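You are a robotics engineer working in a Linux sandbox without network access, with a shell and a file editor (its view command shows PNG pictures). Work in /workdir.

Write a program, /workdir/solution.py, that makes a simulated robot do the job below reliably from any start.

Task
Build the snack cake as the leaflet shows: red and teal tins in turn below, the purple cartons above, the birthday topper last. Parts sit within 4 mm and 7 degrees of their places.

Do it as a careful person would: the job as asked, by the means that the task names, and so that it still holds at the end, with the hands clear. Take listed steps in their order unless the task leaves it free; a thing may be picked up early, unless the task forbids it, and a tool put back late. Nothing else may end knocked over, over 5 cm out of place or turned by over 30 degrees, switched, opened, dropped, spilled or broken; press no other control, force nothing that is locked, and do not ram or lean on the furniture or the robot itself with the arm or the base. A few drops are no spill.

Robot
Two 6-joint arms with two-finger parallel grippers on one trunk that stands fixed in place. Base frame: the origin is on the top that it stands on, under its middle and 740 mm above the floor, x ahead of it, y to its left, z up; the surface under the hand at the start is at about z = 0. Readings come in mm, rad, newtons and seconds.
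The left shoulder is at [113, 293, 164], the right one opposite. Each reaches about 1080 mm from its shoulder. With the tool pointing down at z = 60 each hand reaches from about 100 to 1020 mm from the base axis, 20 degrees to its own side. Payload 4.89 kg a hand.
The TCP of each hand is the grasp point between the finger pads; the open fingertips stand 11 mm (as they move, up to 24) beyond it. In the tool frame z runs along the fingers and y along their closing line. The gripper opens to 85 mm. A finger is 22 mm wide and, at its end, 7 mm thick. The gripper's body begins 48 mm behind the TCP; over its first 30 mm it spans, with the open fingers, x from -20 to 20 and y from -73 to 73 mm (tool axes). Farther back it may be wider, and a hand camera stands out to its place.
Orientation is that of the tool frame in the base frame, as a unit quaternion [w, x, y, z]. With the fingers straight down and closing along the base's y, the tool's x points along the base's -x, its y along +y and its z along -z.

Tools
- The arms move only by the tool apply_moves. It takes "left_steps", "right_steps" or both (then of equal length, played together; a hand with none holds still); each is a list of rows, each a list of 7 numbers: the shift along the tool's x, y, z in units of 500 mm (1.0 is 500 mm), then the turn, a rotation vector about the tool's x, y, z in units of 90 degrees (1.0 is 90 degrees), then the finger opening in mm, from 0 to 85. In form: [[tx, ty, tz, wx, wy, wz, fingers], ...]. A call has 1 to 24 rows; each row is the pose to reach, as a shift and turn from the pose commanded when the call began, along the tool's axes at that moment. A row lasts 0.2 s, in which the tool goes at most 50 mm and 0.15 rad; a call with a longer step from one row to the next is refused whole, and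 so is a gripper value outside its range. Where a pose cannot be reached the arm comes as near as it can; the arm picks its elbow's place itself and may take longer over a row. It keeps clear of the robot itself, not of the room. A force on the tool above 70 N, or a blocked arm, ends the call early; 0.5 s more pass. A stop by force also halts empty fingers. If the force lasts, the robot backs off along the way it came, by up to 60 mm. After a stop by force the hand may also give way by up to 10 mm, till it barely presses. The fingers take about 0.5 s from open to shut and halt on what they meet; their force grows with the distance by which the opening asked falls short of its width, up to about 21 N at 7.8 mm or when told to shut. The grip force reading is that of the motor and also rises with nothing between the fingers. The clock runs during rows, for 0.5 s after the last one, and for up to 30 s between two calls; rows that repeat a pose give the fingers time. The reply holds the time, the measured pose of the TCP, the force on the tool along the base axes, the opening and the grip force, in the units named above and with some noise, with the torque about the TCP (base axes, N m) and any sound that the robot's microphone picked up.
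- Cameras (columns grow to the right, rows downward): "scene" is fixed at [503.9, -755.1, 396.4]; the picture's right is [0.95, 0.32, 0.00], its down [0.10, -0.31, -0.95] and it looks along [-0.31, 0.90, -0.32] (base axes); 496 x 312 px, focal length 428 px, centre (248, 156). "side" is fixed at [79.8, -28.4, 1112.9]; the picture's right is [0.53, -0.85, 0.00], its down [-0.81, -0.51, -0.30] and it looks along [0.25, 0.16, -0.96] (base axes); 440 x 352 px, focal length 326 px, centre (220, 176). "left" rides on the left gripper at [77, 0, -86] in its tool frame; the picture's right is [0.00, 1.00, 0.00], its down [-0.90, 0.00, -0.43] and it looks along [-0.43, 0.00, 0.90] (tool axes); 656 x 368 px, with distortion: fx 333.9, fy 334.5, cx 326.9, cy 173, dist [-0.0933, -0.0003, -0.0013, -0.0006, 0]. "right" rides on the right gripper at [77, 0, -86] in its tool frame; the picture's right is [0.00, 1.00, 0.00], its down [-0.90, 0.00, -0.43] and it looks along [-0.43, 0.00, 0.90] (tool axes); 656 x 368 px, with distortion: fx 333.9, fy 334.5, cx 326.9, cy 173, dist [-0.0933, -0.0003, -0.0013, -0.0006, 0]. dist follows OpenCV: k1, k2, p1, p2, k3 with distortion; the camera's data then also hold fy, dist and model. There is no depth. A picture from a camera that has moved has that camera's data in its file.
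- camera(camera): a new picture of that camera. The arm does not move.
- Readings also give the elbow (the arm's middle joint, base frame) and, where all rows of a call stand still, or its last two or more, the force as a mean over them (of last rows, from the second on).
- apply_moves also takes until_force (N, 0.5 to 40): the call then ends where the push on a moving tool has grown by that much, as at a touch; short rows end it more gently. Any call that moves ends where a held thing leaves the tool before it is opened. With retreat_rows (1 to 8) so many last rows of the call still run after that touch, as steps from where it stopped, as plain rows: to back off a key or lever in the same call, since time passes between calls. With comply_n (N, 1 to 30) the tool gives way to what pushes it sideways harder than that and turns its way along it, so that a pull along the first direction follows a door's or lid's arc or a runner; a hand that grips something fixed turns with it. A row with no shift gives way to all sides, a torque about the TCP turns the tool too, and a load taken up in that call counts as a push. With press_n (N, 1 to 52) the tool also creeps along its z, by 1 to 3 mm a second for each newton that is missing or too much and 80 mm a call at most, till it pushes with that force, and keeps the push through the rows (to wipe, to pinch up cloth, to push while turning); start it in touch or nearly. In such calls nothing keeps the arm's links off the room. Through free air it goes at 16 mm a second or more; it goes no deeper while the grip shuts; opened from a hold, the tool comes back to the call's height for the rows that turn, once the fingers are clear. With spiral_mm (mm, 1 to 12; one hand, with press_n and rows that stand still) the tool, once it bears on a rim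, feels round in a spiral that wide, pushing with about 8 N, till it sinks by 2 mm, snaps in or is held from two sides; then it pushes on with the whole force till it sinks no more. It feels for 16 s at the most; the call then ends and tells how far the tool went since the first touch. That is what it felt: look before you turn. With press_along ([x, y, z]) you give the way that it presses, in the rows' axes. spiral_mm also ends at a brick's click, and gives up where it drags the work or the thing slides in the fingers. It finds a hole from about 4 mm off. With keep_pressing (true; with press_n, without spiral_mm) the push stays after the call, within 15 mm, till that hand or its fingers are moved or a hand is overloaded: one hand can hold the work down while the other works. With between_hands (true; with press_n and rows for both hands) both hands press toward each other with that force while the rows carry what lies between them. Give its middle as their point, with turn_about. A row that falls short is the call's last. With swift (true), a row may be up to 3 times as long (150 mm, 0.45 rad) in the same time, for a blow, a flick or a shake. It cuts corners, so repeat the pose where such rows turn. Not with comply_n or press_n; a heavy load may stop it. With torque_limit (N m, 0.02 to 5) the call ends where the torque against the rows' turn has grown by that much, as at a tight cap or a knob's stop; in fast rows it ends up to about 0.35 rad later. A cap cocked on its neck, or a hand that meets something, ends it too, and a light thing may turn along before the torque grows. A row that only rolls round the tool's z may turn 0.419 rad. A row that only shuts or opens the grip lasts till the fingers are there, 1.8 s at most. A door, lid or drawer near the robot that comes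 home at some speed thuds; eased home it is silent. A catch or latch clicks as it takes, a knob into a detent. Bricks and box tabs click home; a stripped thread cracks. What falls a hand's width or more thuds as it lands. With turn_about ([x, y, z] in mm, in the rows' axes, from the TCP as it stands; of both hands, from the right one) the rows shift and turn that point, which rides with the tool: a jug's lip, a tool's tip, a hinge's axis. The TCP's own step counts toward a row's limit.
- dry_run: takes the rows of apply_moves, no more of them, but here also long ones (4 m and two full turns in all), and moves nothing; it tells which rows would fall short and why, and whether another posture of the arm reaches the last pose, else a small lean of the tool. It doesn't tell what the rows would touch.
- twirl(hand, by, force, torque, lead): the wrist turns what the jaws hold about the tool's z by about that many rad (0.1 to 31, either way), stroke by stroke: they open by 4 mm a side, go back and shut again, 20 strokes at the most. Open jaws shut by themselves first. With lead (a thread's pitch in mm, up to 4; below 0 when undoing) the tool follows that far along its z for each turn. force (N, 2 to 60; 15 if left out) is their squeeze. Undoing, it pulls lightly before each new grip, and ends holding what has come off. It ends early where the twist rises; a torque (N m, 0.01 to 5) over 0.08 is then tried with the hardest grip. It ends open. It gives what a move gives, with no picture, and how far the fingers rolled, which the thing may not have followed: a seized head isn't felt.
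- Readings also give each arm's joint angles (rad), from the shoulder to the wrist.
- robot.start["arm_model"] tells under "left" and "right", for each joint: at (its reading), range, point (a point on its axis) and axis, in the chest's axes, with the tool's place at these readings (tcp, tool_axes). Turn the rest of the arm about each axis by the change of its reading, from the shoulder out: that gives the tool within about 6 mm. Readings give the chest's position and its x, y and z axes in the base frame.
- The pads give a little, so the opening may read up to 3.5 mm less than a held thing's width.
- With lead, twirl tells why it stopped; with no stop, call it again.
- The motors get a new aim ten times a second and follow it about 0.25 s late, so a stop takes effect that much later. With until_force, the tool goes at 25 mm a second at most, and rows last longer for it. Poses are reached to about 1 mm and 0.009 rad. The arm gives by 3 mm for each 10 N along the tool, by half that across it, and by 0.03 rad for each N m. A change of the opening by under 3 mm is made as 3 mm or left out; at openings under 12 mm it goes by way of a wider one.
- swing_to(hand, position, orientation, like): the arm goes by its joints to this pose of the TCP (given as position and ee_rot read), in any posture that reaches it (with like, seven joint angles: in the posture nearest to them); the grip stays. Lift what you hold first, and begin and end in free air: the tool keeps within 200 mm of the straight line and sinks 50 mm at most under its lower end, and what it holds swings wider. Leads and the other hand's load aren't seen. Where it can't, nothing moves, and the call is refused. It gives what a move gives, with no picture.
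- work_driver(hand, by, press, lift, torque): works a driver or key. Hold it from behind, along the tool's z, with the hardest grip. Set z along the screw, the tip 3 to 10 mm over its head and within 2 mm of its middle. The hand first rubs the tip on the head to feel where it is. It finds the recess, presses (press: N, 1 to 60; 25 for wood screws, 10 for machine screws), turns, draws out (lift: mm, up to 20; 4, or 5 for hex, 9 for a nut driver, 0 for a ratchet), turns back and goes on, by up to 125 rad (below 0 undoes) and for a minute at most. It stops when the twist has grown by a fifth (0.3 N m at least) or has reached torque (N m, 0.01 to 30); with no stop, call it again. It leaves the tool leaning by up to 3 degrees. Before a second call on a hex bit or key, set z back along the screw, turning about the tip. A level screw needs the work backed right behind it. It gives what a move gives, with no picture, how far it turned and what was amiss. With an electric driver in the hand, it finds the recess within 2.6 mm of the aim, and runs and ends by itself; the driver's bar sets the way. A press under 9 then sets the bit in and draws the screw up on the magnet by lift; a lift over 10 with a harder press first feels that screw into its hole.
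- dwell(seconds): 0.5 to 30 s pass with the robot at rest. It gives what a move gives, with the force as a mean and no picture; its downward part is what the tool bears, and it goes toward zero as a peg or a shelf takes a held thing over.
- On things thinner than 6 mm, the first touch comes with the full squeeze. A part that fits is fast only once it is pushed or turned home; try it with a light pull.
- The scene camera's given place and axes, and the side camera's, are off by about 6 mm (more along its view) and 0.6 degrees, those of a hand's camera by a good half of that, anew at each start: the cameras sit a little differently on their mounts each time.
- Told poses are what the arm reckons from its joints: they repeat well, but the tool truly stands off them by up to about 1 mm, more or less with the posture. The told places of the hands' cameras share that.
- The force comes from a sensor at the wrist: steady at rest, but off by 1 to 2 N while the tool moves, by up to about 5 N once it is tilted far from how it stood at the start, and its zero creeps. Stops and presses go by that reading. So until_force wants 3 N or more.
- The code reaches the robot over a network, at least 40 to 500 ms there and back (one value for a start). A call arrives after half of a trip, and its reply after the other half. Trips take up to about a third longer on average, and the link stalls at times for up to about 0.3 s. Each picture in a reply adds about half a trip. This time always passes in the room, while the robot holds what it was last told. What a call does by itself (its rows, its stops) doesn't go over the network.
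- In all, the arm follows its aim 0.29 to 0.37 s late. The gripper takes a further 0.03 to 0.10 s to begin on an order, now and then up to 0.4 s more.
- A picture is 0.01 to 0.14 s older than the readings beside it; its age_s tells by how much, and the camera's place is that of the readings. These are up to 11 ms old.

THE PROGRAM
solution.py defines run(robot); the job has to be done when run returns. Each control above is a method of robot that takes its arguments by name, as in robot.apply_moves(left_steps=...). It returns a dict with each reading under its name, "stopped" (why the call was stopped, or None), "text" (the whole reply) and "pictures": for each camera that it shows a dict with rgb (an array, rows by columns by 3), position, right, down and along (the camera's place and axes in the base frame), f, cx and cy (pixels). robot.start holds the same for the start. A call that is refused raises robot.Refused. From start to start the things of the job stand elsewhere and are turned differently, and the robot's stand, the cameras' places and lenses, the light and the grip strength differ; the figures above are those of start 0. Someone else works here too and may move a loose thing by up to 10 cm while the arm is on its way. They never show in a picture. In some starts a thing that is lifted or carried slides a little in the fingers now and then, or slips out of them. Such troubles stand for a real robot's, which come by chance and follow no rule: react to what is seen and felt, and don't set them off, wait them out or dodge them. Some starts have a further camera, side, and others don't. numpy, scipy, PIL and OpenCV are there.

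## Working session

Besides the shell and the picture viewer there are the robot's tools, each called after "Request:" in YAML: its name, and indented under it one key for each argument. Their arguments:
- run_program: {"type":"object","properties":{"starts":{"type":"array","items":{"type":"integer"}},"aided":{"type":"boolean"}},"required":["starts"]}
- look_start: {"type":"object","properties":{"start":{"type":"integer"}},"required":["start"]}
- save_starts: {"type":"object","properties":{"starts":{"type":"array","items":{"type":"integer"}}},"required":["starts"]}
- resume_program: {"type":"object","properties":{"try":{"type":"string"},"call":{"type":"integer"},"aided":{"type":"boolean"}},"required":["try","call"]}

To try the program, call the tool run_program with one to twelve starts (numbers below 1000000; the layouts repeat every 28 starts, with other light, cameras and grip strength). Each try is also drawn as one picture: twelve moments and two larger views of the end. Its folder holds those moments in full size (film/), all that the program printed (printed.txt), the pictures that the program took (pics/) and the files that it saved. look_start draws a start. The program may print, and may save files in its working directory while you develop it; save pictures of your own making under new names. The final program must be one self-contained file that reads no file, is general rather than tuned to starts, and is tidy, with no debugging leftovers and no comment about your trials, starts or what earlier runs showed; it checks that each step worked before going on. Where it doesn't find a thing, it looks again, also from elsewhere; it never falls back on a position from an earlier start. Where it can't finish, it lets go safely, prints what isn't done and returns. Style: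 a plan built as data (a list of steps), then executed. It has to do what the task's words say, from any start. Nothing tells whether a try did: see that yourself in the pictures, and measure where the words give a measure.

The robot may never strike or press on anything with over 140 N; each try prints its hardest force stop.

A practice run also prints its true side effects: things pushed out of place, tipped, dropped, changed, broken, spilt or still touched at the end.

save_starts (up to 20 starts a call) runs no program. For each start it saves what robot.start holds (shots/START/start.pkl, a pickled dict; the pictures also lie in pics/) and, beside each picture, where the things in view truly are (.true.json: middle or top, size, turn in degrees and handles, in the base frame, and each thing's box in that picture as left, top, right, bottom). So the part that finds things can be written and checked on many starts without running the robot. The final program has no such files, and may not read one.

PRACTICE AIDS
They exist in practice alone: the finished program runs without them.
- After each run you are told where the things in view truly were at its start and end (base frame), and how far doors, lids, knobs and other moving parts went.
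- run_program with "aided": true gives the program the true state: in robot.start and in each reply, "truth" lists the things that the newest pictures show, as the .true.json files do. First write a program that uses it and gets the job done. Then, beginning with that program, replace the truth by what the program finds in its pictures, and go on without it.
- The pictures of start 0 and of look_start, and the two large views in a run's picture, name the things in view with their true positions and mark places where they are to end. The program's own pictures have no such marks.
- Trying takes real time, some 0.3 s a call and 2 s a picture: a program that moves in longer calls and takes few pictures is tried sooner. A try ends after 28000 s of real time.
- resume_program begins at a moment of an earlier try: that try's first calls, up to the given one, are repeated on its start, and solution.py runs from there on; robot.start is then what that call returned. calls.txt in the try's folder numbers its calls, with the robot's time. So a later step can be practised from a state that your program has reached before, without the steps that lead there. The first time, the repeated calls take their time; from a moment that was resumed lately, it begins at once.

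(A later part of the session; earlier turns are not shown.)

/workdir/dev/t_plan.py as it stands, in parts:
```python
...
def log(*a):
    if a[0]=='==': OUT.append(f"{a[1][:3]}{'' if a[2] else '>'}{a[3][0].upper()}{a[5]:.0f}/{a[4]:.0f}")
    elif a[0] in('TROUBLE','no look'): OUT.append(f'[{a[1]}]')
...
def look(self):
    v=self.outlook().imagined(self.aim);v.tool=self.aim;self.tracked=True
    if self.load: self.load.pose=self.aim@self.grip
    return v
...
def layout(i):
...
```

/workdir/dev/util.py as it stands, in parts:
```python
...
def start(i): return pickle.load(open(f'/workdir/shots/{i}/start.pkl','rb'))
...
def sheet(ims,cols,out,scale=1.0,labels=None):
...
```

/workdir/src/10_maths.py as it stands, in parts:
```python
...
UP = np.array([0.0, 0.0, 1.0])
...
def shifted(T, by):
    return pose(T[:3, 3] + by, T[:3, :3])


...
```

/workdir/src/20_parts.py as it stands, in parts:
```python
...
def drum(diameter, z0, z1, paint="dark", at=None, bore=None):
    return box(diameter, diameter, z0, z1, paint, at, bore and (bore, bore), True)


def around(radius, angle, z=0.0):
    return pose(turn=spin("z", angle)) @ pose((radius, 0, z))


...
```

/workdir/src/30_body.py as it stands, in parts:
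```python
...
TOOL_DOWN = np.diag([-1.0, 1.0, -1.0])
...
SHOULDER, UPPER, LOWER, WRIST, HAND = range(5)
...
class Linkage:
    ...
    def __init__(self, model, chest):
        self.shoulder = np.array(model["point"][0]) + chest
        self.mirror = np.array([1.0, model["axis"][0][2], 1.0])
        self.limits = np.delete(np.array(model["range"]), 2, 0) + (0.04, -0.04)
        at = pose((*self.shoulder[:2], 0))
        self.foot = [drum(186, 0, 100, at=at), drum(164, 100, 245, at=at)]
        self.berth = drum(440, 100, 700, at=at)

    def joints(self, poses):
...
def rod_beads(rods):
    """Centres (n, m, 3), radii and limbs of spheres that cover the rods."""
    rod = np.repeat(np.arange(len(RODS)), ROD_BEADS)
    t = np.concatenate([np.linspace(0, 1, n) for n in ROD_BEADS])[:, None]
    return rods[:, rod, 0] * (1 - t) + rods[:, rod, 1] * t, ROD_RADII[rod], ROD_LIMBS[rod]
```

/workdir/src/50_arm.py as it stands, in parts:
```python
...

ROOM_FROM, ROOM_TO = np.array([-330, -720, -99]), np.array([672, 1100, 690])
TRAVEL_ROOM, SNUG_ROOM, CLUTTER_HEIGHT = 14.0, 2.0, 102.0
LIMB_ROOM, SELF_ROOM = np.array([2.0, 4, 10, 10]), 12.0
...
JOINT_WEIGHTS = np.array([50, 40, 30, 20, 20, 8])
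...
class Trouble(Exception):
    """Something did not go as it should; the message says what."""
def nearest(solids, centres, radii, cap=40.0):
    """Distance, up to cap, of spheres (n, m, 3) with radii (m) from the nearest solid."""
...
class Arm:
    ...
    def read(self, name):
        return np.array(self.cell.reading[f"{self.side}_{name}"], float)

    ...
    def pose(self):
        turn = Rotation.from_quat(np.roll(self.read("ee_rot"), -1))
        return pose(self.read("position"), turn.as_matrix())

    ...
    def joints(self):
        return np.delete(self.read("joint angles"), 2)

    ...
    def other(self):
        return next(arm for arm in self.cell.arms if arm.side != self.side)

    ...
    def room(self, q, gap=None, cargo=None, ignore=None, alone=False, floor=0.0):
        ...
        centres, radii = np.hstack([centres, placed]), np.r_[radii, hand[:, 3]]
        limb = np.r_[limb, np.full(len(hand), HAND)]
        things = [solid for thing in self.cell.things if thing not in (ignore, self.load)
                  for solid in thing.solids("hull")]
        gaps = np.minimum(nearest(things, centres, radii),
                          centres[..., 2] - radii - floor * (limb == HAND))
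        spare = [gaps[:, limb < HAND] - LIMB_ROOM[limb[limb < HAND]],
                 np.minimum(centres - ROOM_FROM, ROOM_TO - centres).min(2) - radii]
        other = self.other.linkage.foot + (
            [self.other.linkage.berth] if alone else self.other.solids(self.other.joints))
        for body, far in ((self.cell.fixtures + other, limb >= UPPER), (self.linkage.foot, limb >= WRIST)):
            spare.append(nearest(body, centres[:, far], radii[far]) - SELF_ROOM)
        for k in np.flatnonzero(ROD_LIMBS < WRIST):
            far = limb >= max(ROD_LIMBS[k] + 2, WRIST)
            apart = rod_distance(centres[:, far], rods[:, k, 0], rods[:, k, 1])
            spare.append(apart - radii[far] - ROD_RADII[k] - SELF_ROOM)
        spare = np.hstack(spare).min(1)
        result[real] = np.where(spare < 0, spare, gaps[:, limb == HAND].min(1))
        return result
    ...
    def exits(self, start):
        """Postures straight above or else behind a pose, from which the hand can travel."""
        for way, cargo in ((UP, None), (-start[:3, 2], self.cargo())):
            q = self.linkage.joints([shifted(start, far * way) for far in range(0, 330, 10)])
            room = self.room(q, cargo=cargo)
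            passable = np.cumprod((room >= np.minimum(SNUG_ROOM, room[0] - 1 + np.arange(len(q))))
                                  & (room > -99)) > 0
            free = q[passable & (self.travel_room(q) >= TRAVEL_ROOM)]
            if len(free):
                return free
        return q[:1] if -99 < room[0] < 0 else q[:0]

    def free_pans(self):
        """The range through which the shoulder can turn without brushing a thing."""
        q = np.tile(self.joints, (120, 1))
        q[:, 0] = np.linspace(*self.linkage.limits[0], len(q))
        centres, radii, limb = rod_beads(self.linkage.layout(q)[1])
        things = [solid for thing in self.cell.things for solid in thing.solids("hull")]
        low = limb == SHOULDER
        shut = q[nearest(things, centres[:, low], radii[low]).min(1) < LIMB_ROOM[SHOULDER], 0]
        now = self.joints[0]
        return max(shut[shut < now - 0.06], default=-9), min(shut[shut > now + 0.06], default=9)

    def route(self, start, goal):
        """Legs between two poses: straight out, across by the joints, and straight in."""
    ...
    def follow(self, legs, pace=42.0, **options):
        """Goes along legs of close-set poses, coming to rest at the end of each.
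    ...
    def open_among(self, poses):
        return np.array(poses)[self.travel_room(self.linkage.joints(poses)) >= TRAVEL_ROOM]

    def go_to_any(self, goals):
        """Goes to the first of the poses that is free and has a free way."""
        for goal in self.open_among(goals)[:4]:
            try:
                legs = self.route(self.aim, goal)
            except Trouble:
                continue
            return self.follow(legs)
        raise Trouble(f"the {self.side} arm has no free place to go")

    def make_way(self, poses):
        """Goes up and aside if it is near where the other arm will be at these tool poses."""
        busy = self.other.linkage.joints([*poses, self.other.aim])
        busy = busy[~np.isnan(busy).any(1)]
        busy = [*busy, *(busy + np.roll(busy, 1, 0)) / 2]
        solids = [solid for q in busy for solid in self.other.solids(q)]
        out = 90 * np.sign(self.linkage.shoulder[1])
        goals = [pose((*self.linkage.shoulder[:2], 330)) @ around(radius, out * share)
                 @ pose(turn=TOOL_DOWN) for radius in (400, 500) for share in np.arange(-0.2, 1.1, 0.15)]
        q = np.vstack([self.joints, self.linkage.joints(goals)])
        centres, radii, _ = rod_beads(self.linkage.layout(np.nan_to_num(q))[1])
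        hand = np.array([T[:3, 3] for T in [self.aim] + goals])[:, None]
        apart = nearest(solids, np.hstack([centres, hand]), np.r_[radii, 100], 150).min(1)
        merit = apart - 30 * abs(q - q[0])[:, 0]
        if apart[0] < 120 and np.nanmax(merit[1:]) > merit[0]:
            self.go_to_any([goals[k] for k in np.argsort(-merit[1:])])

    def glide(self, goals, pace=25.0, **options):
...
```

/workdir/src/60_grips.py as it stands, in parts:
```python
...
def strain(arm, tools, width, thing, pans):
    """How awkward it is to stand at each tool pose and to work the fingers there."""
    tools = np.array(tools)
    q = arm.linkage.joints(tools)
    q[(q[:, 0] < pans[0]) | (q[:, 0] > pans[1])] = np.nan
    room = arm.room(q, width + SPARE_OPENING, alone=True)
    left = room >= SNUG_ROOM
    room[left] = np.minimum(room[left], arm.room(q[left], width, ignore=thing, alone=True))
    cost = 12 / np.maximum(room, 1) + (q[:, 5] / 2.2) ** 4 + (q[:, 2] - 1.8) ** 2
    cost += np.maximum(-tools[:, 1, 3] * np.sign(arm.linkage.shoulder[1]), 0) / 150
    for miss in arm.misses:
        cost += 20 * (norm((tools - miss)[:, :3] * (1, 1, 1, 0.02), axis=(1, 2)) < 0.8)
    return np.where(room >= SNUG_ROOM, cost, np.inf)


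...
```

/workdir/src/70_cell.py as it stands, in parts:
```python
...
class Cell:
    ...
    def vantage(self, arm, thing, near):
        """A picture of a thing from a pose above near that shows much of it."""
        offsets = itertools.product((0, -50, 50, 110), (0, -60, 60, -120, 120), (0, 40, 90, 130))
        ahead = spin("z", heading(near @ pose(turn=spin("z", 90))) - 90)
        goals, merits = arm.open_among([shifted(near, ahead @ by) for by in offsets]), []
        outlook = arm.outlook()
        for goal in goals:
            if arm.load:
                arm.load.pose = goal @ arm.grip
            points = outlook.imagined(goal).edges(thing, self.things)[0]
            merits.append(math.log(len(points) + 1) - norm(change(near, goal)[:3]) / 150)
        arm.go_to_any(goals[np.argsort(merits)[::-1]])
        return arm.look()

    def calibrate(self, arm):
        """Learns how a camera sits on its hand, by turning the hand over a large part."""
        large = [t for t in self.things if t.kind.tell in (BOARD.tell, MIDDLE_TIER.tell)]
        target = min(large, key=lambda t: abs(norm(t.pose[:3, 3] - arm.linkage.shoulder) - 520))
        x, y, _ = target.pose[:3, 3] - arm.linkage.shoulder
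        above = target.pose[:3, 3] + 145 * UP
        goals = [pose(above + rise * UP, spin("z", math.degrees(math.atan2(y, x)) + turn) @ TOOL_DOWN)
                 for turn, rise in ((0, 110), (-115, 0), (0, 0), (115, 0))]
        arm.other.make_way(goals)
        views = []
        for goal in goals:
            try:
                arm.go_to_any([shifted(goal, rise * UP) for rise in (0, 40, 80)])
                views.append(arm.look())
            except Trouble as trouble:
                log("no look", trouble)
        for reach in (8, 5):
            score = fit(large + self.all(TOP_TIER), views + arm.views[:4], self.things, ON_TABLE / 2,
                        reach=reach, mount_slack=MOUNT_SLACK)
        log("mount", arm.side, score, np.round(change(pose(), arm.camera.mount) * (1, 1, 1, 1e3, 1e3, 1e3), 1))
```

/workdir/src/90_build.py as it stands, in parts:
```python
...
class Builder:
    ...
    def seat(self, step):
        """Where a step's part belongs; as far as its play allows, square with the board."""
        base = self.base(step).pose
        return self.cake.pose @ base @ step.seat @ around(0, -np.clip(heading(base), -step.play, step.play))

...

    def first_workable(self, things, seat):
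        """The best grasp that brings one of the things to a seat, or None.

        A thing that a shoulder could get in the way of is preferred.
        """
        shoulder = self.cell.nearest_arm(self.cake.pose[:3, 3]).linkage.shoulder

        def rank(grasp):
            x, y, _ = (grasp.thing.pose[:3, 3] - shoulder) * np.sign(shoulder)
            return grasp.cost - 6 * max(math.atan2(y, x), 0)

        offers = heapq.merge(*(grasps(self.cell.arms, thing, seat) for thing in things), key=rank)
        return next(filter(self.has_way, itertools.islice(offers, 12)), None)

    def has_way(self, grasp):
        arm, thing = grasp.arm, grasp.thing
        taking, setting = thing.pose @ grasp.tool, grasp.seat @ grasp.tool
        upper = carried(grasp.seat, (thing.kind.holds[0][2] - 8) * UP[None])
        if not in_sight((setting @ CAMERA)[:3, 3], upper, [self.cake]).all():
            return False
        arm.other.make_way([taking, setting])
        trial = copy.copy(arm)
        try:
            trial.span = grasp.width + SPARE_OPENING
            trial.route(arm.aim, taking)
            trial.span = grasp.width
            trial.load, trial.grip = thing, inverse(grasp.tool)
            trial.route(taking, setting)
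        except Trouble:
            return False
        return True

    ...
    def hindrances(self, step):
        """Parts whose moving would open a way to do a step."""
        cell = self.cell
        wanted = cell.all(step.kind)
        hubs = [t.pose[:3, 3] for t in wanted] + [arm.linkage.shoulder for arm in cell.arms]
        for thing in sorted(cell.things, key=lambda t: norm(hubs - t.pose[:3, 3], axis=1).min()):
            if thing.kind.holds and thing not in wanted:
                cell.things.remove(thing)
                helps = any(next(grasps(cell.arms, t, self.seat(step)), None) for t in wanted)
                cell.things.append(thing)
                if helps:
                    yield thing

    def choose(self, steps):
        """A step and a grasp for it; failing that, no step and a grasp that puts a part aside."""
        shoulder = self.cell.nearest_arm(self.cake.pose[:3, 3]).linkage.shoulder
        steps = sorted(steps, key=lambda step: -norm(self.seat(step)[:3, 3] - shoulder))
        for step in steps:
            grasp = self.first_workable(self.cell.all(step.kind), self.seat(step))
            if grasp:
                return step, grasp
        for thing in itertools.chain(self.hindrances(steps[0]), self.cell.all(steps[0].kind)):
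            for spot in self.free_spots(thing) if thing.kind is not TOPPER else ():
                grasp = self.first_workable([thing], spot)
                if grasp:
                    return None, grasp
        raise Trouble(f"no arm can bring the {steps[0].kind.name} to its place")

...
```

```bash
cd /workdir && for f in dev/x_aid.py dev/t_plan.py dev/why.py dev/plot.py dev/sum.py dev/load.py; do echo "#### $f"; cat $f; done; ls; ls runs 2>/dev/null | tail -5
```

```text
#### dev/x_aid.py
import pickle, traceback, time
np.set_printoptions(precision=2,suppress=True,linewidth=170)
def log(*a):
    def f(x):
        if isinstance(x,np.ndarray) and x.shape==(6,): return '['+' '.join('%.1f'%v for v in np.r_[x[:3],np.degrees(x[3:])])+']'
        if isinstance(x,tuple): return '/'.join(f(y) for y in x)
        return '%.2f'%x if isinstance(x,float) else str(x)
    LOG.append(' '.join(map(f,a)))
LOG=[];TRUTH={};VIEWS=[]
NAMES={'round cake board':BOARD,'square pillar':PILLAR,'red wafer roll tin':RED_TIN,'teal wafer roll tin':TEAL_TIN,'middle tier':MIDDLE_TIER,'plum drop carton':CARTON,'top tier':TOP_TIER,'birthday topper':TOPPER,'topper holder':HOLDER,'leaflet':LEAFLET}
class Spy:
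    def __init__(s,r): s.r=r;s.start=r.start;s.Refused=r.Refused;s.note(r.start)
    def note(s,x):
        for t in x.get('truth') or []:
            if not any(n==t['name'] and norm(np.subtract(c,t['centre']))<15 for n,c in TRUTH): TRUTH[t['name'],tuple(t['centre'])]=t
        return x
    def __getattr__(s,n): return lambda **k:s.note(getattr(s.r,n)(**k))
def _detect(self):
    for t in TRUTH.values():
        k=NAMES.get(t['name'])
        if k is None: continue
        T=pose((*t['centre'][:2],5 if k is TOPPER else 0),spin('z',t.get('yaw',0)))
        if k is LEAFLET: T=T@pose(turn=spin('z',90))@pose((-96.5,0,0))
        if k is BOARD and T[1,0]>0: T=T@pose(turn=spin('z',180))
        self.things.append(Thing(k,T))
    log('survey',len(TRUTH),self.reading['clock'])
    pickle.dump(list(TRUTH.values()),open('truth.pkl','wb'))
if 'detect' not in vars(Cell): Cell.detect=_detect
_look=Arm.look
def _look2(self):
    v=_look(self);VIEWS.append(dict(side=self.side,told=v.told,rgb=v.rgb,free=np.packbits(v.free),focal=v.focal,centre=v.centre,dist=v.dist,mount=v.camera.mount,gain=v.camera.gain,things=[(t.kind.name,t.pose,t is self.load) for t in self.cell.things]));LOG.append(f'#{len(VIEWS)-1}');return v
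Arm.look=_look2
_run=run
def _alarm(*a): raise KeyboardInterrupt('watchdog')
def run(robot):
    import signal
    try: signal.signal(signal.SIGALRM,_alarm);signal.alarm(3000)
    except Exception as e: LOG.append('no watchdog '+str(e))
    try: _run(Spy(robot))
    except BaseException: LOG.append(traceback.format_exc()[-900:]);print(LOG[-1][-200:])
    finally:
        open('log.txt','w').write('\n'.join(LOG).replace('\n#',' #')+'\n');pickle.dump(VIEWS,open('views.pkl','wb'))
MAX_SETBACKS=5
#### dev/t_plan.py
from load import *
import load
exec(open('why.py').read())
class Fake:
    class Refused(Exception): pass
    def __init__(s,i):
        s.start=start(i);s.r=dict(s.start);s.n=0;s.rows=0
    def apply_moves(s,**kw):
        for a in s.cell.arms:
            rows=kw.get(a.side+'_steps')
            if rows is None: continue
            r=np.array(rows[-1]);T=a.pose@nudged(pose(),np.r_[r[:3]*500,r[3:6]*np.pi/2]);q=a.linkage.joints(T)[0];s.n+=1;s.rows+=len(rows)
            P=[pose()]+[nudged(pose(),np.r_[np.array(x[:3])*500,np.array(x[3:6])*np.pi/2]) for x in rows]
            for A,B in zip(P,P[1:]): d=change(A,B);assert norm(d[:3])<=50 and norm(d[3:])<=.15,d
            s.r={**s.r,a.side+'_position':T[:3,3],a.side+'_ee_rot':np.roll(Rotation.from_matrix(T[:3,:3]).as_quat(),1),a.side+'_joint angles':np.insert(q,2,0),a.side+'_finger_gap':r[6],'stopped':None}
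        return s.r
OUT=[]
def log(*a):
    if a[0]=='==': OUT.append(f"{a[1][:3]}{'' if a[2] else '>'}{a[3][0].upper()}{a[5]:.0f}/{a[4]:.0f}")
    elif a[0] in('TROUBLE','no look'): OUT.append(f'[{a[1]}]')
load.log=log;load.fit=lambda *a,**k:(1.0,100);load.MAX_SETBACKS=4
def look(self):
    v=self.outlook().imagined(self.aim);v.tool=self.aim;self.tracked=True
    if self.load: self.load.pose=self.aim@self.grip
    return v
Arm.look=look;Cell.review=lambda *a:None;Arm.close_on=lambda s,w,soft:s.fingers(w);Arm.holds=lambda s:bool(s.load);Arm.gauge=lambda s:None;load.Portrait=lambda *a:None
def layout(i):
    T=things_of(truth(i));one=lambda k:next(t for t in T if t.kind is k);b=one(BOARD)
    if i==9: T.append(Thing(CARTON,pose((148,241,0),spin('z',89))))
    if not any(t.kind is HOLDER for t in T): T.append(Thing(HOLDER,shifted(one(TOPPER).pose,-5*UP)))
    if not any(t.kind is LEAFLET for t in T):
        pts=np.vstack([x.skin() for t in T for x in t.solids('hull')])
        for dx,dy in itertools.product((505,535),(0,-30,30,-60,60,-100,100,-150,150,-300)):
            L=Thing(LEAFLET,pose((dx,b.pose[1,3]+dy,0)))
            if min(x.distance(pts).min() for x in L.solids('hull'))>15: break
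        T.append(L)
    return T
def builder(i):
    r=Fake(i);B=Builder(r,make_plan());c=r.cell=B.cell;T=layout(i);c.things+=T;c.lost=[];B.cake=next(t for t in T if t.kind is BOARD);c.survey=lambda:None;return B
if __name__=='__main__':
  for i in map(int,sys.argv[1:]):
    B=builder(i);t0=time.time();OUT.clear()
    try: B.build()
    except Trouble as e: OUT.append('RAISED '+str(e))
    print(i,'OK' if not B.open_steps() else 'FAIL',*OUT,f'{time.time()-t0:.0f}s',B.cell.robot.rows,flush=True)
#### dev/why.py
def parts(self,q,gap=None,cargo=None):
    tools,rods=self.linkage.layout(q);centres,radii,limb=rod_beads(rods);hand=hand_beads(self.span if gap is None else gap)
    if cargo is not None: hand=np.vstack([hand,np.c_[cargo,np.zeros(len(cargo))]])
    centres=np.hstack([centres,carried(tools[0],hand[:,:3])[None]]);radii=np.r_[radii,hand[:,3]];limb=np.r_[limb,np.full(len(hand),HAND)];R=np.r_[LIMB_ROOM,0][limb];c={}
    def add(n,v,m=slice(None)): c[f'{n}-{limb[m][v.argmin()]}']=min(v.min(),c.get(f'{n}-{limb[m][v.argmin()]}',99))
    for t in self.cell.things:
        if t is not self.load: add(t.kind.name,nearest(t.solids('hull'),centres,radii)[0]-R)
    add('room',np.minimum(centres-ROOM_FROM,ROOM_TO-centres).min(2)[0]-radii)
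    for n,b,f in(('mast',self.cell.fixtures,UPPER),('other',self.other.solids(self.other.joints)+self.other.linkage.foot,UPPER),('foot',self.linkage.foot,WRIST)): m=limb>=f;add(n,nearest(b,centres[:,m],radii[m])[0]-SELF_ROOM,m)
    for k in np.flatnonzero(ROD_LIMBS<WRIST): m=limb>=max(ROD_LIMBS[k]+2,WRIST);add(f'self{k}',rod_distance(centres[:,m],rods[:,k,0],rods[:,k,1])[0]-radii[m]-ROD_RADII[k]-SELF_ROOM,m)
    return c
def why(self,T,gap=None,cargo=None):
    q=self.linkage.joints(T)
    if np.isnan(q).any(): return 'noIK'
    c=parts(self,q,gap,cargo);k=min(c,key=c.get);return f'{k}:{c[k]:.0f}'
#### dev/plot.py
from t_plan import *
COL={'red':(220,40,40),'tea':(0,150,160),'car':(130,50,190),'pil':(120,120,120),'boa':(220,180,40),'cak':(220,180,40),'mid':(240,150,40),'top':(240,100,160),'hol':(140,90,40),'lea':(150,150,255),'mas':(0,0,0)}
def draw(things,arms=(),title=''):
    im=np.full((430,620,3),255,np.uint8);px=lambda p:(np.c_[(750-p[:,1])*.45,(720-p[:,0])*.45]).astype(np.int32)
    for t in things:
        for s in t.solids('hull'): cv2.polylines(im,[cv2.convexHull(px(s.skin()))],True,COL.get(t.kind.name[:3],(0,0,0)),2)
    for a in arms:
        c=px(a.linkage.shoulder[None])[0];cv2.circle(im,c,int(93*.45),(0,0,0),1);cv2.circle(im,c,int(200*.45),(200,200,200),1)
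        rods=a.linkage.layout(a.joints)[1][0]
        for r in rods: cv2.polylines(im,[px(r)],False,(0,0,255),1)
        cv2.circle(im,px(rods[1][:1])[0],int(87*.45),(0,0,255),1)
    cv2.putText(im,title,(30,420),0,.6,(0,0,0),1);return im
if __name__=='__main__':
    L=list(map(int,sys.argv[1:]));ims=[]
    for i in L:
        B=builder(i);ims.append(draw(B.cell.things,B.cell.arms))
    sheet(ims,3,'/tmp/a.png',1,L)
#### dev/sum.py
import sys,glob,re
for d in sorted(sum((glob.glob(f'/workdir/runs/{int(a):03d}_*') if a.isdigit() else ['/workdir/runs/'+a] for a in sys.argv[1:]),[])):
    try: L=open(d+'/log.txt').read().split('\n')
    except OSError: print(d,'no log');continue
    o=[d.split('/')[-1]]
    for l in L:
        n=re.findall(r'#(\d+)',l);l=re.sub(r' ?#\d+','',l);w=l.split()
        if not w: continue
        if w[0]=='strength': o.append(l[9:])
        elif w[0]=='==': o.append(f"| {w[1][:3]}{w[2][:2] if w[1]=='top' else ''}{'' if w[-5]=='True' else '>'}{w[-4][0].upper()}{float(w[-2]):.0f}".replace('L0','L').replace('R0','R'))
        elif w[0]=='TROUBLE': o.append('['+l[8:70]+f' @{last}]')
        elif w[0]=='in':
            v=[float(x) for x in re.search(r'\[(.*?)\]',l)[1].split()]
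            if v[2]>2 or max(map(abs,v[3:5]))>3: o.append(f'miss({v[2]:.0f},{max(map(abs,v[3:5])):.0f}d@{last})')
        elif w[0]=='load':
            v=[float(x) for x in re.search(r'\[(.*?)\]',l)[1].split()]
            if float(w[1])<.4 or max(map(abs,v))>2.5: o.append(f'~{w[1]}({v[0]:.0f},{v[1]:.0f},{v[2]:.0f},{max(map(abs,v[3:])):.0f}d)')
        elif w[0] in('PROBE','gone','Traceback','END') or 'Error' in w[0]: o.append('\n'*(w[0]=='PROBE')+l[:150])
        if n: last=n[-1]
    print(*o)
#### dev/load.py
import glob,pickle,time,sys,os
for _f in sorted(glob.glob('/workdir/src/[0-9]*.py')): exec(compile(open(_f).read(),_f,'exec'))
sys.path.insert(0,'/workdir/dev')
from util import truth,start,sheet
np.set_printoptions(precision=2,suppress=True,linewidth=170)
NAMES={'round cake board':BOARD,'square pillar':PILLAR,'red wafer roll tin':RED_TIN,'teal wafer roll tin':TEAL_TIN,'middle tier':MIDDLE_TIER,'plum drop carton':CARTON,'top tier':TOP_TIER,'birthday topper':TOPPER,'topper holder':HOLDER,'leaflet':LEAFLET}
def things_of(tr):
    out=[]
    for t in tr:
        k=NAMES.get(t['name'])
        if k is None: continue
        T=pose((*t['centre'][:2],5 if k is TOPPER else 0),spin('z',t.get('yaw',0)))
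        if k is LEAFLET: T=T@pose(turn=spin('z',90))@pose((-96.5,0,0))
        out.append(Thing(k,T))
    return out
def overlay(v,things,scene,z=3,crop=True):
    im=cv2.resize(v.rgb,None,fx=z,fy=z,interpolation=cv2.INTER_CUBIC);im[cv2.resize(v.free,None,fx=z,fy=z)==0]//=2;Q=[]
    for t in things:
        p,a,ti=v.edges(t,scene)
        if not len(p): continue
        o,f=peaks(v.profiles(p,a,ti,2),2);q=((v.pixels(p)+.5)*z).astype(int);Q.append(q)
        for x,g in zip(q,f&(abs(o)<1)): cv2.circle(im,x,1,(0,255,0) if g else (255,0,255),-1)
    if crop and Q:
        q=np.vstack(Q);a=np.maximum(q.min(0)-20,0);b=q.max(0)+20;im=im[a[1]:b[1],a[0]:b[0]]
    return im
KINDS={k.name:k for k in list(NAMES.values())+[STAND,UNSEEN]};KINDS["cake"]=BOARD
def views_of(run):
    d=glob.glob(f'/workdir/runs/{run:03d}_*')[0] if isinstance(run,int) else run
    out=[]
    for r in pickle.load(open(d+'/views.pkl','rb')):
        v=View.__new__(View);v.__dict__.update({k:r[k] for k in('side','told','rgb','focal','centre','dist')});v.tool=v.told@inverse(CAMERA)
        v.free=np.unpackbits(r['free']).reshape(v.rgb.shape[:2]);v.camera=Camera(r['mount'],r['gain']);v.things=[Thing(KINDS[n],T) for n,T,h in r['things']];v.load=next((t for t,x in zip(v.things,r['things']) if x[2]),None);out.append(v)
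    return out
__pycache__
build.sh
dev
pics
runs
shots
solution.py
src
start0
038_start0
038_start1
038_start3
039_start1
039_start57
```

```bash
cd /workdir/dev && OMP_NUM_THREADS=1 python plot.py 2 27 17 25 11 5 6 18 9 && echo ok
```

```text
ok
```

View /tmp/a.png

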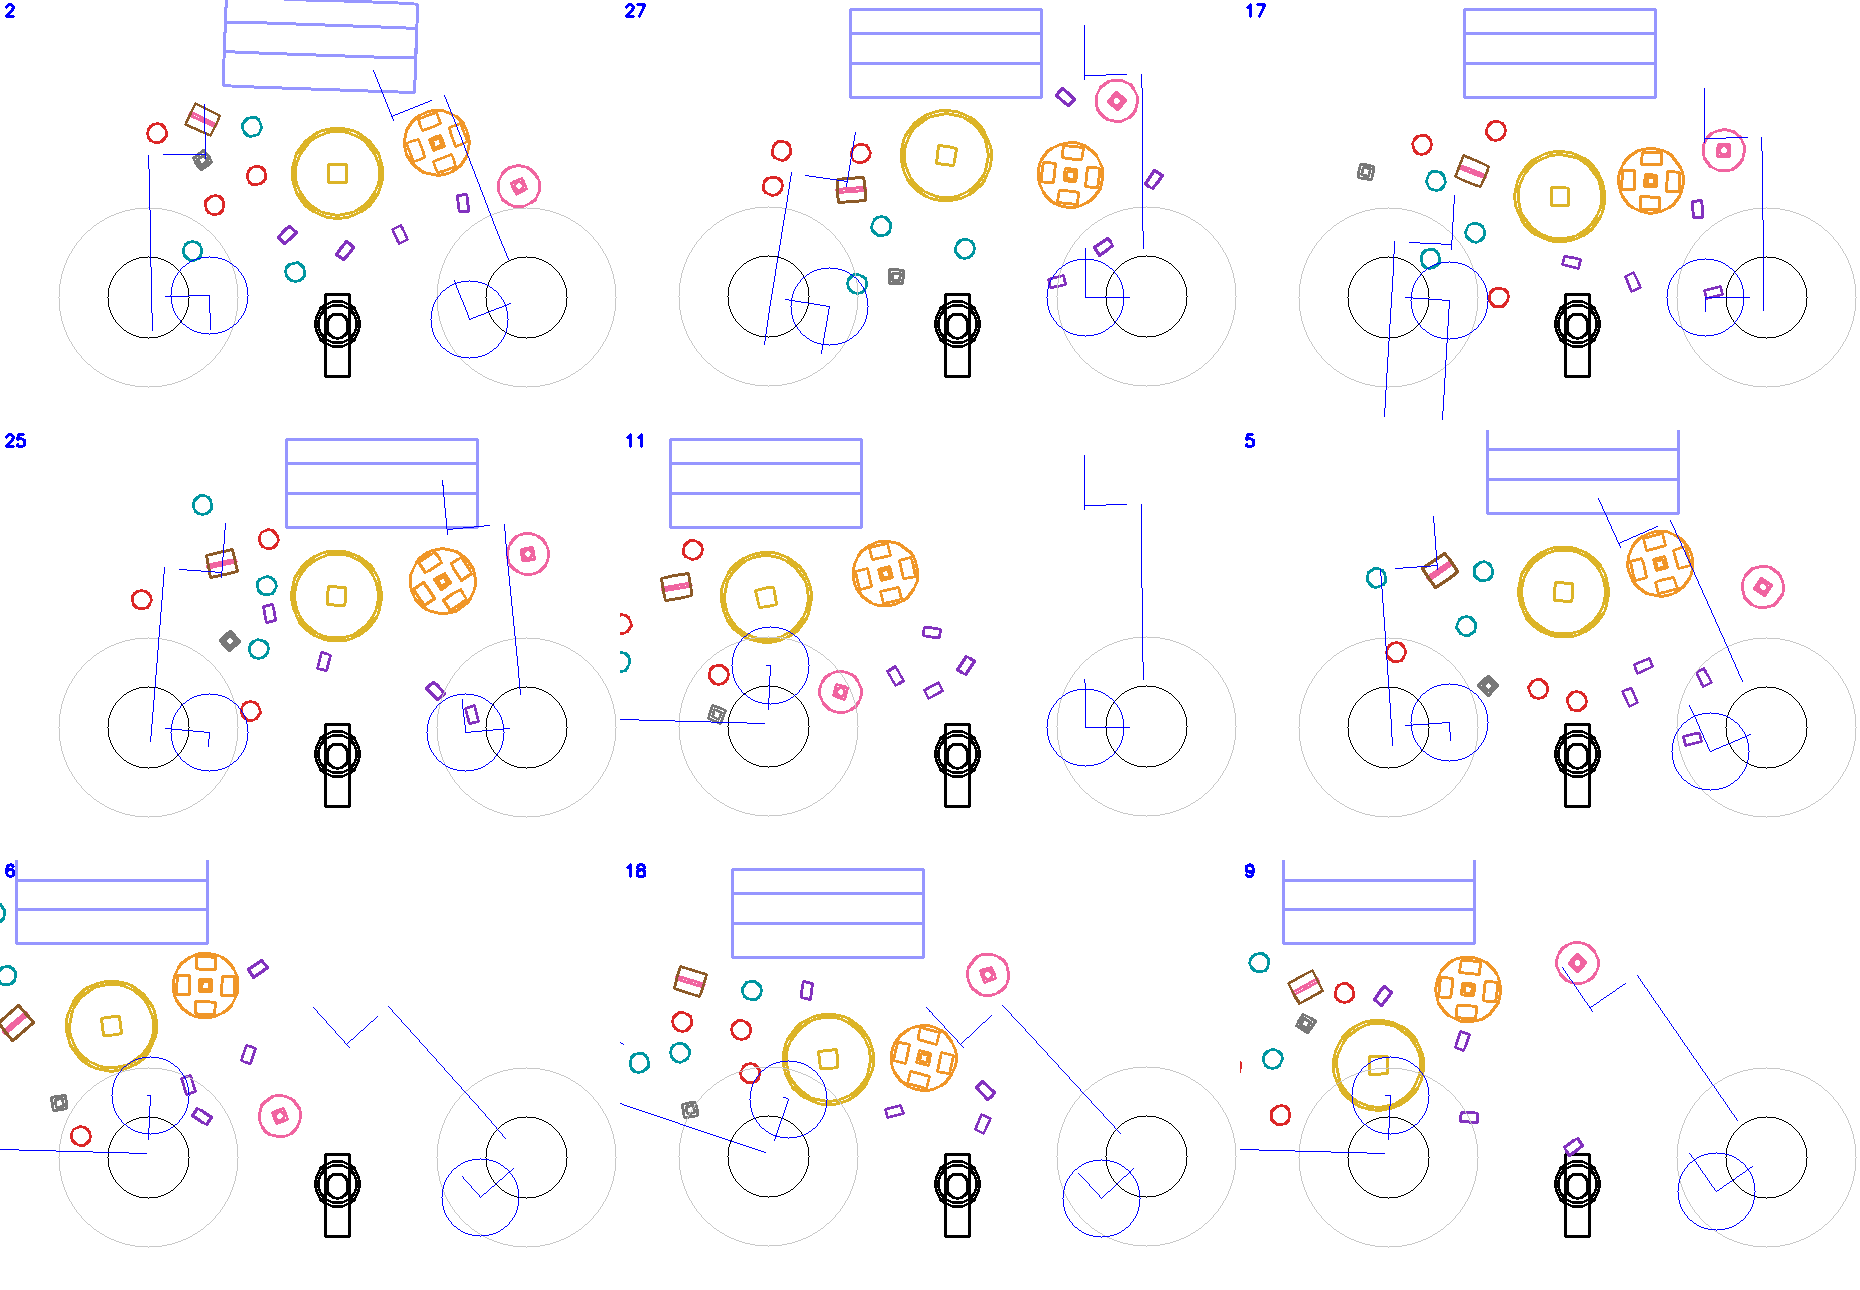

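```bash
cd /workdir/dev && cat util.py && cat > /tmp/s.py <<'E'
from load import *
ims=[]
L=list(range(0,40,2))[:16]
for i in L:
    s=start(i);ims.append(cv2.resize(s['pictures']['scene']['rgb'],(496,312)))
    print(i,np.round(s['pictures']['scene']['position']),np.round(s['left_elbow']),np.round(s['right_elbow']))
sheet(ims,4,'/tmp/a.png',1,L)
E
cp /tmp/s.py s_.py && python s_.py
```

```text
import json,glob,pickle,numpy as np
def truth(i):
    T={}
    for f in glob.glob(f'/workdir/shots/{i}/pics/*.true.json'):
        for t in json.load(open(f))['things']:
            T[(t['name'],tuple(t['centre']))]=t
    return list(T.values())
def start(i): return pickle.load(open(f'/workdir/shots/{i}/start.pkl','rb'))
import cv2
def sheet(ims,cols,out,scale=1.0,labels=None):
    L=[]
    for k,im in enumerate(ims):
        im=np.ascontiguousarray(im[:,:,::-1])
        if scale!=1: im=cv2.resize(im,None,fx=scale,fy=scale,interpolation=cv2.INTER_CUBIC if scale>1 else cv2.INTER_AREA)
        cv2.putText(im,str(labels[k] if labels else k),(4,16),0,0.55,(255,0,0),2)
        L.append(im)
    H=max(i.shape[0] for i in L);W=max(i.shape[1] for i in L)
    L=[np.pad(i,((0,H-i.shape[0]),(0,W-i.shape[1]),(0,0))) for i in L]
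    while len(L)%cols: L.append(np.zeros_like(L[0]))
    cv2.imwrite(out,np.vstack([np.hstack(L[r:r+cols]) for r in range(0,len(L),cols)]))
0 [ 504. -755.  396.] [ 44. 406. 589.] [ 138. -383.  580.]
2 [ 436. -866.  525.] [-15. 411. 582.] [ 142. -381.  579.]
4 [  35. -813.  454.] [109. 415. 586.] [  72. -411.  589.]
6 [ 326. 1743.  427.] [ 67. 425. 589.] [ 102. -373.  584.]
8 [-96.  -2. 838.] [ 48. 412. 589.] [ 136. -385.  581.]
10 [ 513. -716.  496.] [ 13. 379. 584.] [ 145. -352.  575.]
12 [ 101. -878.  403.] [ 56. 413. 589.] [  73. -410.  589.]
14 [  10. -837.  462.] [ 29. 413. 588.] [ 141. -356.  576.]
16 [478. 881. 460.] [ 38. 410. 588.] [ 132. -388.  582.]
18 [-1260.  1874.   980.] [ 70. 427. 589.] [ 111. -363.  582.]
20 [-96.  -2. 837.] [147. 415. 580.] [  96. -404.  587.]
22 [ 378. 1034.  527.] [133. 419. 583.] [ 106. -401.  586.]
24 [   6. -865.  485.] [ 30. 410. 588.] [ 104. -402.  586.]
26 [261. 784. 472.] [ 39. 416. 589.] [ 152. -409.  579.]
28 [  92. -736.  573.] [-35. 384. 577.] [ 127. -371.  581.]
30 [270. 899. 384.] [-22. 410. 581.] [  98. -404.  587.]
```

View /tmp/a.png

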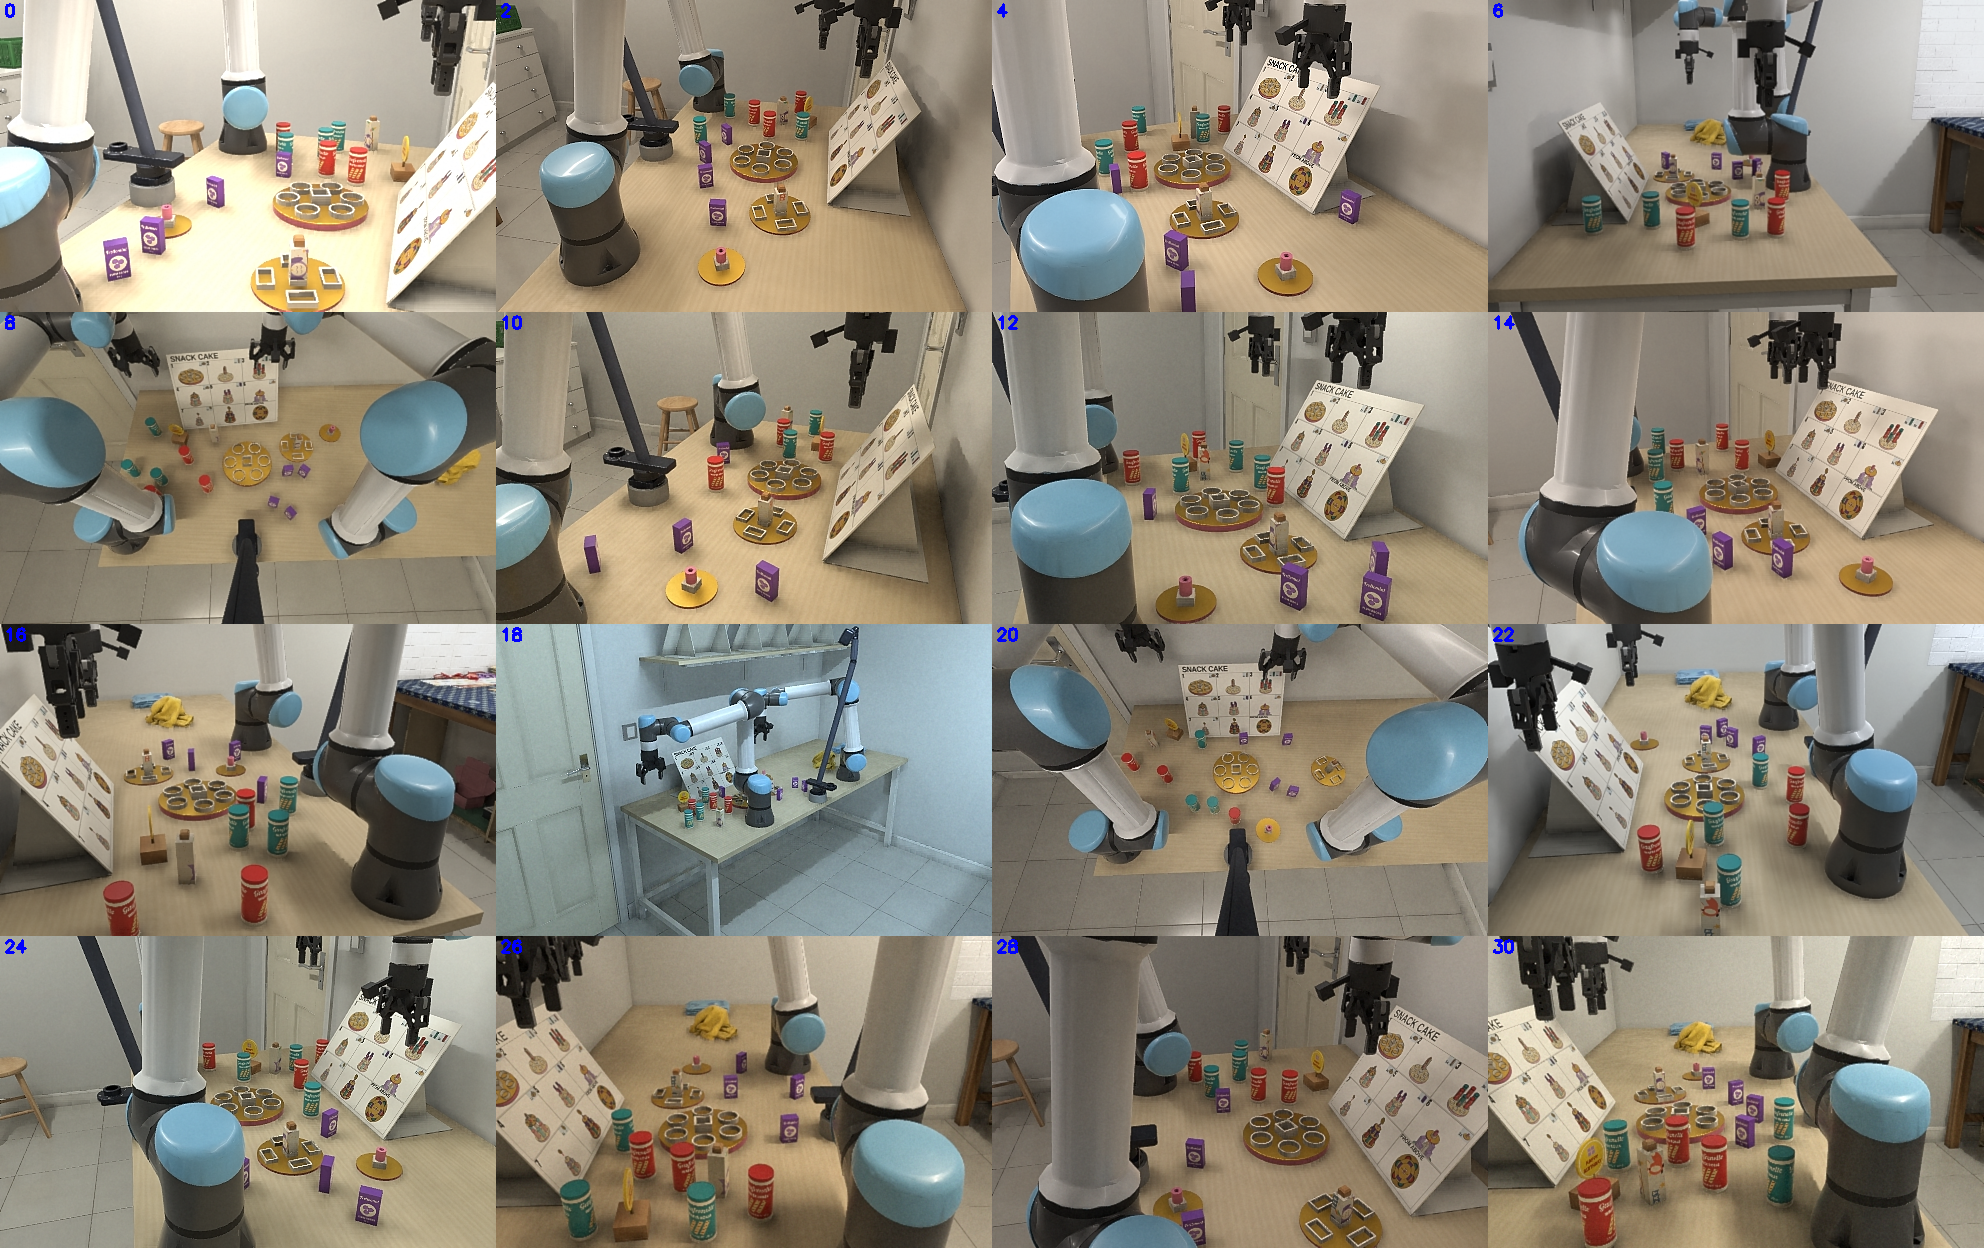

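```bash
cd /workdir && rm dev/s_.py && cp -r src /tmp/src_before && python - <<'E'
import re
def sub(f,a,b,n=1):
    s=open(f).read();assert s.count(a)>=1,(f,a);open(f,'w').write(s.replace(a,b,n))
sub('src/30_body.py','''        self.foot = [drum(186, 0, 100, at=at), drum(164, 100, 245, at=at)]
        self.berth = drum(440, 100, 700, at=at)
''','''        self.foot = [drum(178, 0, 80, at=at), drum(152, 80, 245, at=at)]
''')
f='src/50_arm.py'
sub(f,'np.array([-330, -720, -99])','np.array([-480, -720, -99])')
sub(f,'''        other = self.other.linkage.foot + (
            [self.other.linkage.berth] if alone else self.other.solids(self.other.joints))
''','''        other = self.other.linkage.foot + ([] if alone else self.other.solids(self.other.joints))
''')
sub(f,'''        """Postures straight above or else behind a pose, from which the hand can travel."""
        for way, cargo in ((UP, None), (-start[:3, 2], self.cargo())):
            q = self.linkage.joints([shifted(start, far * way) for far in range(0, 330, 10)])
            room = self.room(q, cargo=cargo)
''','''        """Postures on a straight way up from a pose, from which the hand can travel."""
        out = (start[:3, 3] - self.linkage.shoulder) * (1, 1, 0)
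        for way in (UP, -start[:3, 2], UP + 0.25 * out / norm(out), UP + 0.6 * out / norm(out)):
            q = self.linkage.joints([shifted(start, far * way) for far in range(0, 330, 10)])
            room = self.room(q, cargo=None if way is UP else self.cargo())
''')
sub(f,'''    def free_pans(self):
        """The range through which the shoulder can turn without brushing a thing."""
        q = np.tile(self.joints, (120, 1))
        q[:, 0] = np.linspace(*self.linkage.limits[0], len(q))
        centres, radii, limb = rod_beads(self.linkage.layout(q)[1])
        things = [solid for thing in self.cell.things for solid in thing.solids("hull")]
        low = limb == SHOULDER
        shut = q[nearest(things, centres[:, low], radii[low]).min(1) < LIMB_ROOM[SHOULDER], 0]
        now = self.joints[0]
        return''','''    def shut_pans(self, things):
        """The turns of the shoulder at which it would brush one of the things."""
        q = np.tile(self.joints, (120, 1))
        q[:, 0] = np.linspace(*self.linkage.limits[0], len(q))
        centres, radii, limb = rod_beads(self.linkage.layout(q)[1])
        solids, low = [solid for thing in things for solid in thing.solids("hull")], limb == SHOULDER
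        return q[nearest(solids, centres[:, low], radii[low]).min(1) < LIMB_ROOM[SHOULDER], 0]

    def free_pans(self):
        """The range through which the shoulder can turn."""
        shut, now = self.shut_pans(self.cell.things), self.joints[0]
        return''')
sub(f,'''        """Goes to the first of the poses that is free and has a free way."""
        for goal in self.open_among(goals)[:4]:
            try:
                legs = self.route(self.aim, goal)
            except Trouble:
                continue
            return self.follow(legs)
        raise Trouble(f"the {self.side} arm has no free place to go")
''','''        """Goes to the first of the poses that is free and has a free way, if there is one."""
        for goal in self.open_among(goals)[:4] if len(goals) else ():
            try:
                legs = self.route(self.aim, goal)
            except Trouble:
                continue
            return self.follow(legs)
        return False
''')
sub(f,'''        out = 90 * np.sign(self.linkage.shoulder[1])
        goals = [pose((*self.linkage.shoulder[:2], 330)) @ around(radius, out * share)
                 @ pose(turn=TOOL_DOWN) for radius in (400, 500) for share in np.arange(-0.2, 1.1, 0.15)]
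        q = np.vstack([self.joints, self.linkage.joints(goals)])
        centres, radii, _ = rod_beads(self.linkage.layout(np.nan_to_num(q))[1])
        hand = np.array([T[:3, 3] for T in [self.aim] + goals])[:, None]
        apart = nearest(solids, np.hstack([centres, hand]), np.r_[radii, 100], 150).min(1)
        merit = apart - 30 * abs(q - q[0])[:, 0]
        if apart[0] < 120 and np.nanmax(merit[1:]) > merit[0]:
            self.go_to_any([goals[k] for k in np.argsort(-merit[1:])])
''','''        q = np.vstack([self.joints, self.perches()])
        tools, rods = self.linkage.layout(q)
        centres, radii, _ = rod_beads(rods)
        apart = nearest(solids, np.hstack([centres, tools[:, None, :3, 3]]), np.r_[radii, 100], 150).min(1)
        merit = apart - 0.2 * abs(q - q[0]) @ JOINT_WEIGHTS
        if apart[0] < 120:
            self.go_to_any(tools[np.argsort(-merit)[:(merit > merit[0] + 5).sum()]])
''')
sub(f,'''    def make_way(self, poses):''','''    def perches(self):
        """Postures to wait in, with the hand high above the table."""
        low, high = np.clip(self.free_pans(), -2.0, 1.2)
        return np.array([(pan, lift, bend, lift + bend, np.pi / 2, 0)
                         for pan in np.linspace(low + 0.08, high - 0.08, 11)
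                         for lift, bend in ((0, 1.65), (-0.3, 1.9), (-0.55, 2.05))])

    def make_way(self, poses):''')
f='src/60_grips.py'
sub(f,'''    for miss in arm.misses:''','''    cost += 8 * (norm((tools[:, :3, 3] - arm.other.linkage.shoulder)[:, :2], axis=1) < 280)
    for miss in arm.misses:''')
f='src/70_cell.py'
sub(f,'''        arm.go_to_any(goals[np.argsort(merits)[::-1]])
        return arm.look()
''','''        if not arm.go_to_any(goals[np.argsort(merits)[::-1]]):
            raise Trouble(f"the {arm.side} arm has no place to look from")
        return arm.look()
''')
sub(f,'''            try:
                arm.go_to_any([shifted(goal, rise * UP) for rise in (0, 40, 80)])
                views.append(arm.look())
            except Trouble as trouble:
                log("no look", trouble)
''','''            if arm.go_to_any([shifted(goal, rise * UP) for rise in (0, 40, 80)]):
                views.append(arm.look())
''')
sub(f,'''        log("mount", arm.side, score,''','''        log("mount", arm.side, len(views), score,''')
f='src/90_build.py'
sub(f,'''            trial.route(taking, setting)
''','''            trial.route(taking, shifted(setting, rise * UP))
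''')
sub(f,'def has_way(self, grasp):','def has_way(self, grasp, rise):')
sub(f,'def first_workable(self, things, seat):','def first_workable(self, things, seat, rise):')
sub(f,'''        return next(filter(self.has_way, itertools.islice(offers, 12)), None)''','''        return next((grasp for grasp in itertools.islice(offers, 16) if self.has_way(grasp, rise)), None)''')
sub(f,'self.seat(step))\n            if grasp:','self.seat(step), step.depth + 8)\n            if grasp:')
sub(f,'self.first_workable([thing], spot)','self.first_workable([thing], spot, 25)')
E
cd dev; (OMP_NUM_THREADS=1 timeout 560 python t_plan.py 2 17 11 6 9 > /tmp/p1.txt 2>&1 & OMP_NUM_THREADS=1 timeout 560 python t_plan.py 27 25 5 18 > /tmp/p2.txt 2>&1; wait); cat /tmp/p1.txt /tmp/p2.txt
```

```text
2 OK pilL0/3 redL0/2 teaL0/3 teaL0/3 redL0/3 redL15/7 teaL30/13 midR0/3 carL0/3 carL0/3 carR0/4 carR0/4 topR15/10 topL30/6 32s 1585
17 FAIL pilR15/11 teaL0/3 redL0/3 redL0/3 teaL0/3 teaR15/17 redL0/4 midR0/3 carL0/3 carL0/4 carR0/4 [no arm can bring the carton to its place] [no arm can bring the carton to its place] [no arm can bring the carton to its place] [no arm can bring the carton to its place] 65s 1448
11 OK pilL45/17 teaL0/3 redL0/3 redL0/3 teaL0/3 teaL0/3 redL30/14 midL0/3 carL0/3 carL0/4 carL0/4 carL0/4 topL30/15 topL30/5 35s 1590
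6 OK pilL0/4 redL0/3 teaL0/3 teaL0/3 redL0/3 redL30/12 teaL0/4 midL0/3 carL0/3 carL0/4 carL15/10 carL45/21 topL0/6 topL30/5 35s 1560
9 FAIL pilL15/7 redL15/7 teaL0/4 teaL0/3 redL0/4 teaL30/11 [no arm can bring the red tin to its place] [no arm can bring the red tin to its place] [no arm can bring the red tin to its place] [no arm can bring the red tin to its place] 10s 774
27 OK pilL0/3 teaL0/2 redL0/3 redR0/7 teaL0/3 teaL0/5 redL0/4 midR0/3 carR0/3 carR0/4 carR30/12 carR15/11 topR0/6 topL30/6 35s 1649
25 FAIL pilL0/3 teaL0/2 redL0/3 redL0/3 teaL0/3 teaL0/3 redL0/4 midR0/3 carR0/3 carL0/3 carR15/8 [no arm can bring the carton to its place] [no arm can bring the carton to its place] [no arm can bring the carton to its place] [no arm can bring the carton to its place] 31s 1330
5 OK pilL0/3 teaL0/3 redR0/3 redL0/3 teaL0/3 teaL0/3 redL15/10 midR0/3 carR0/3 carR0/3 carL0/13 top>R0/5 carL45/25 topL0/6 topL30/5 377s 1797
18 OK pilL15/7 teaL0/3 redL0/3 redL0/3 teaL0/4 teaL0/4 redL15/10 midL0/3 carL0/3 carL0/4 carL0/4 carL0/4 topL0/6 topL45/10 29s 1558
```

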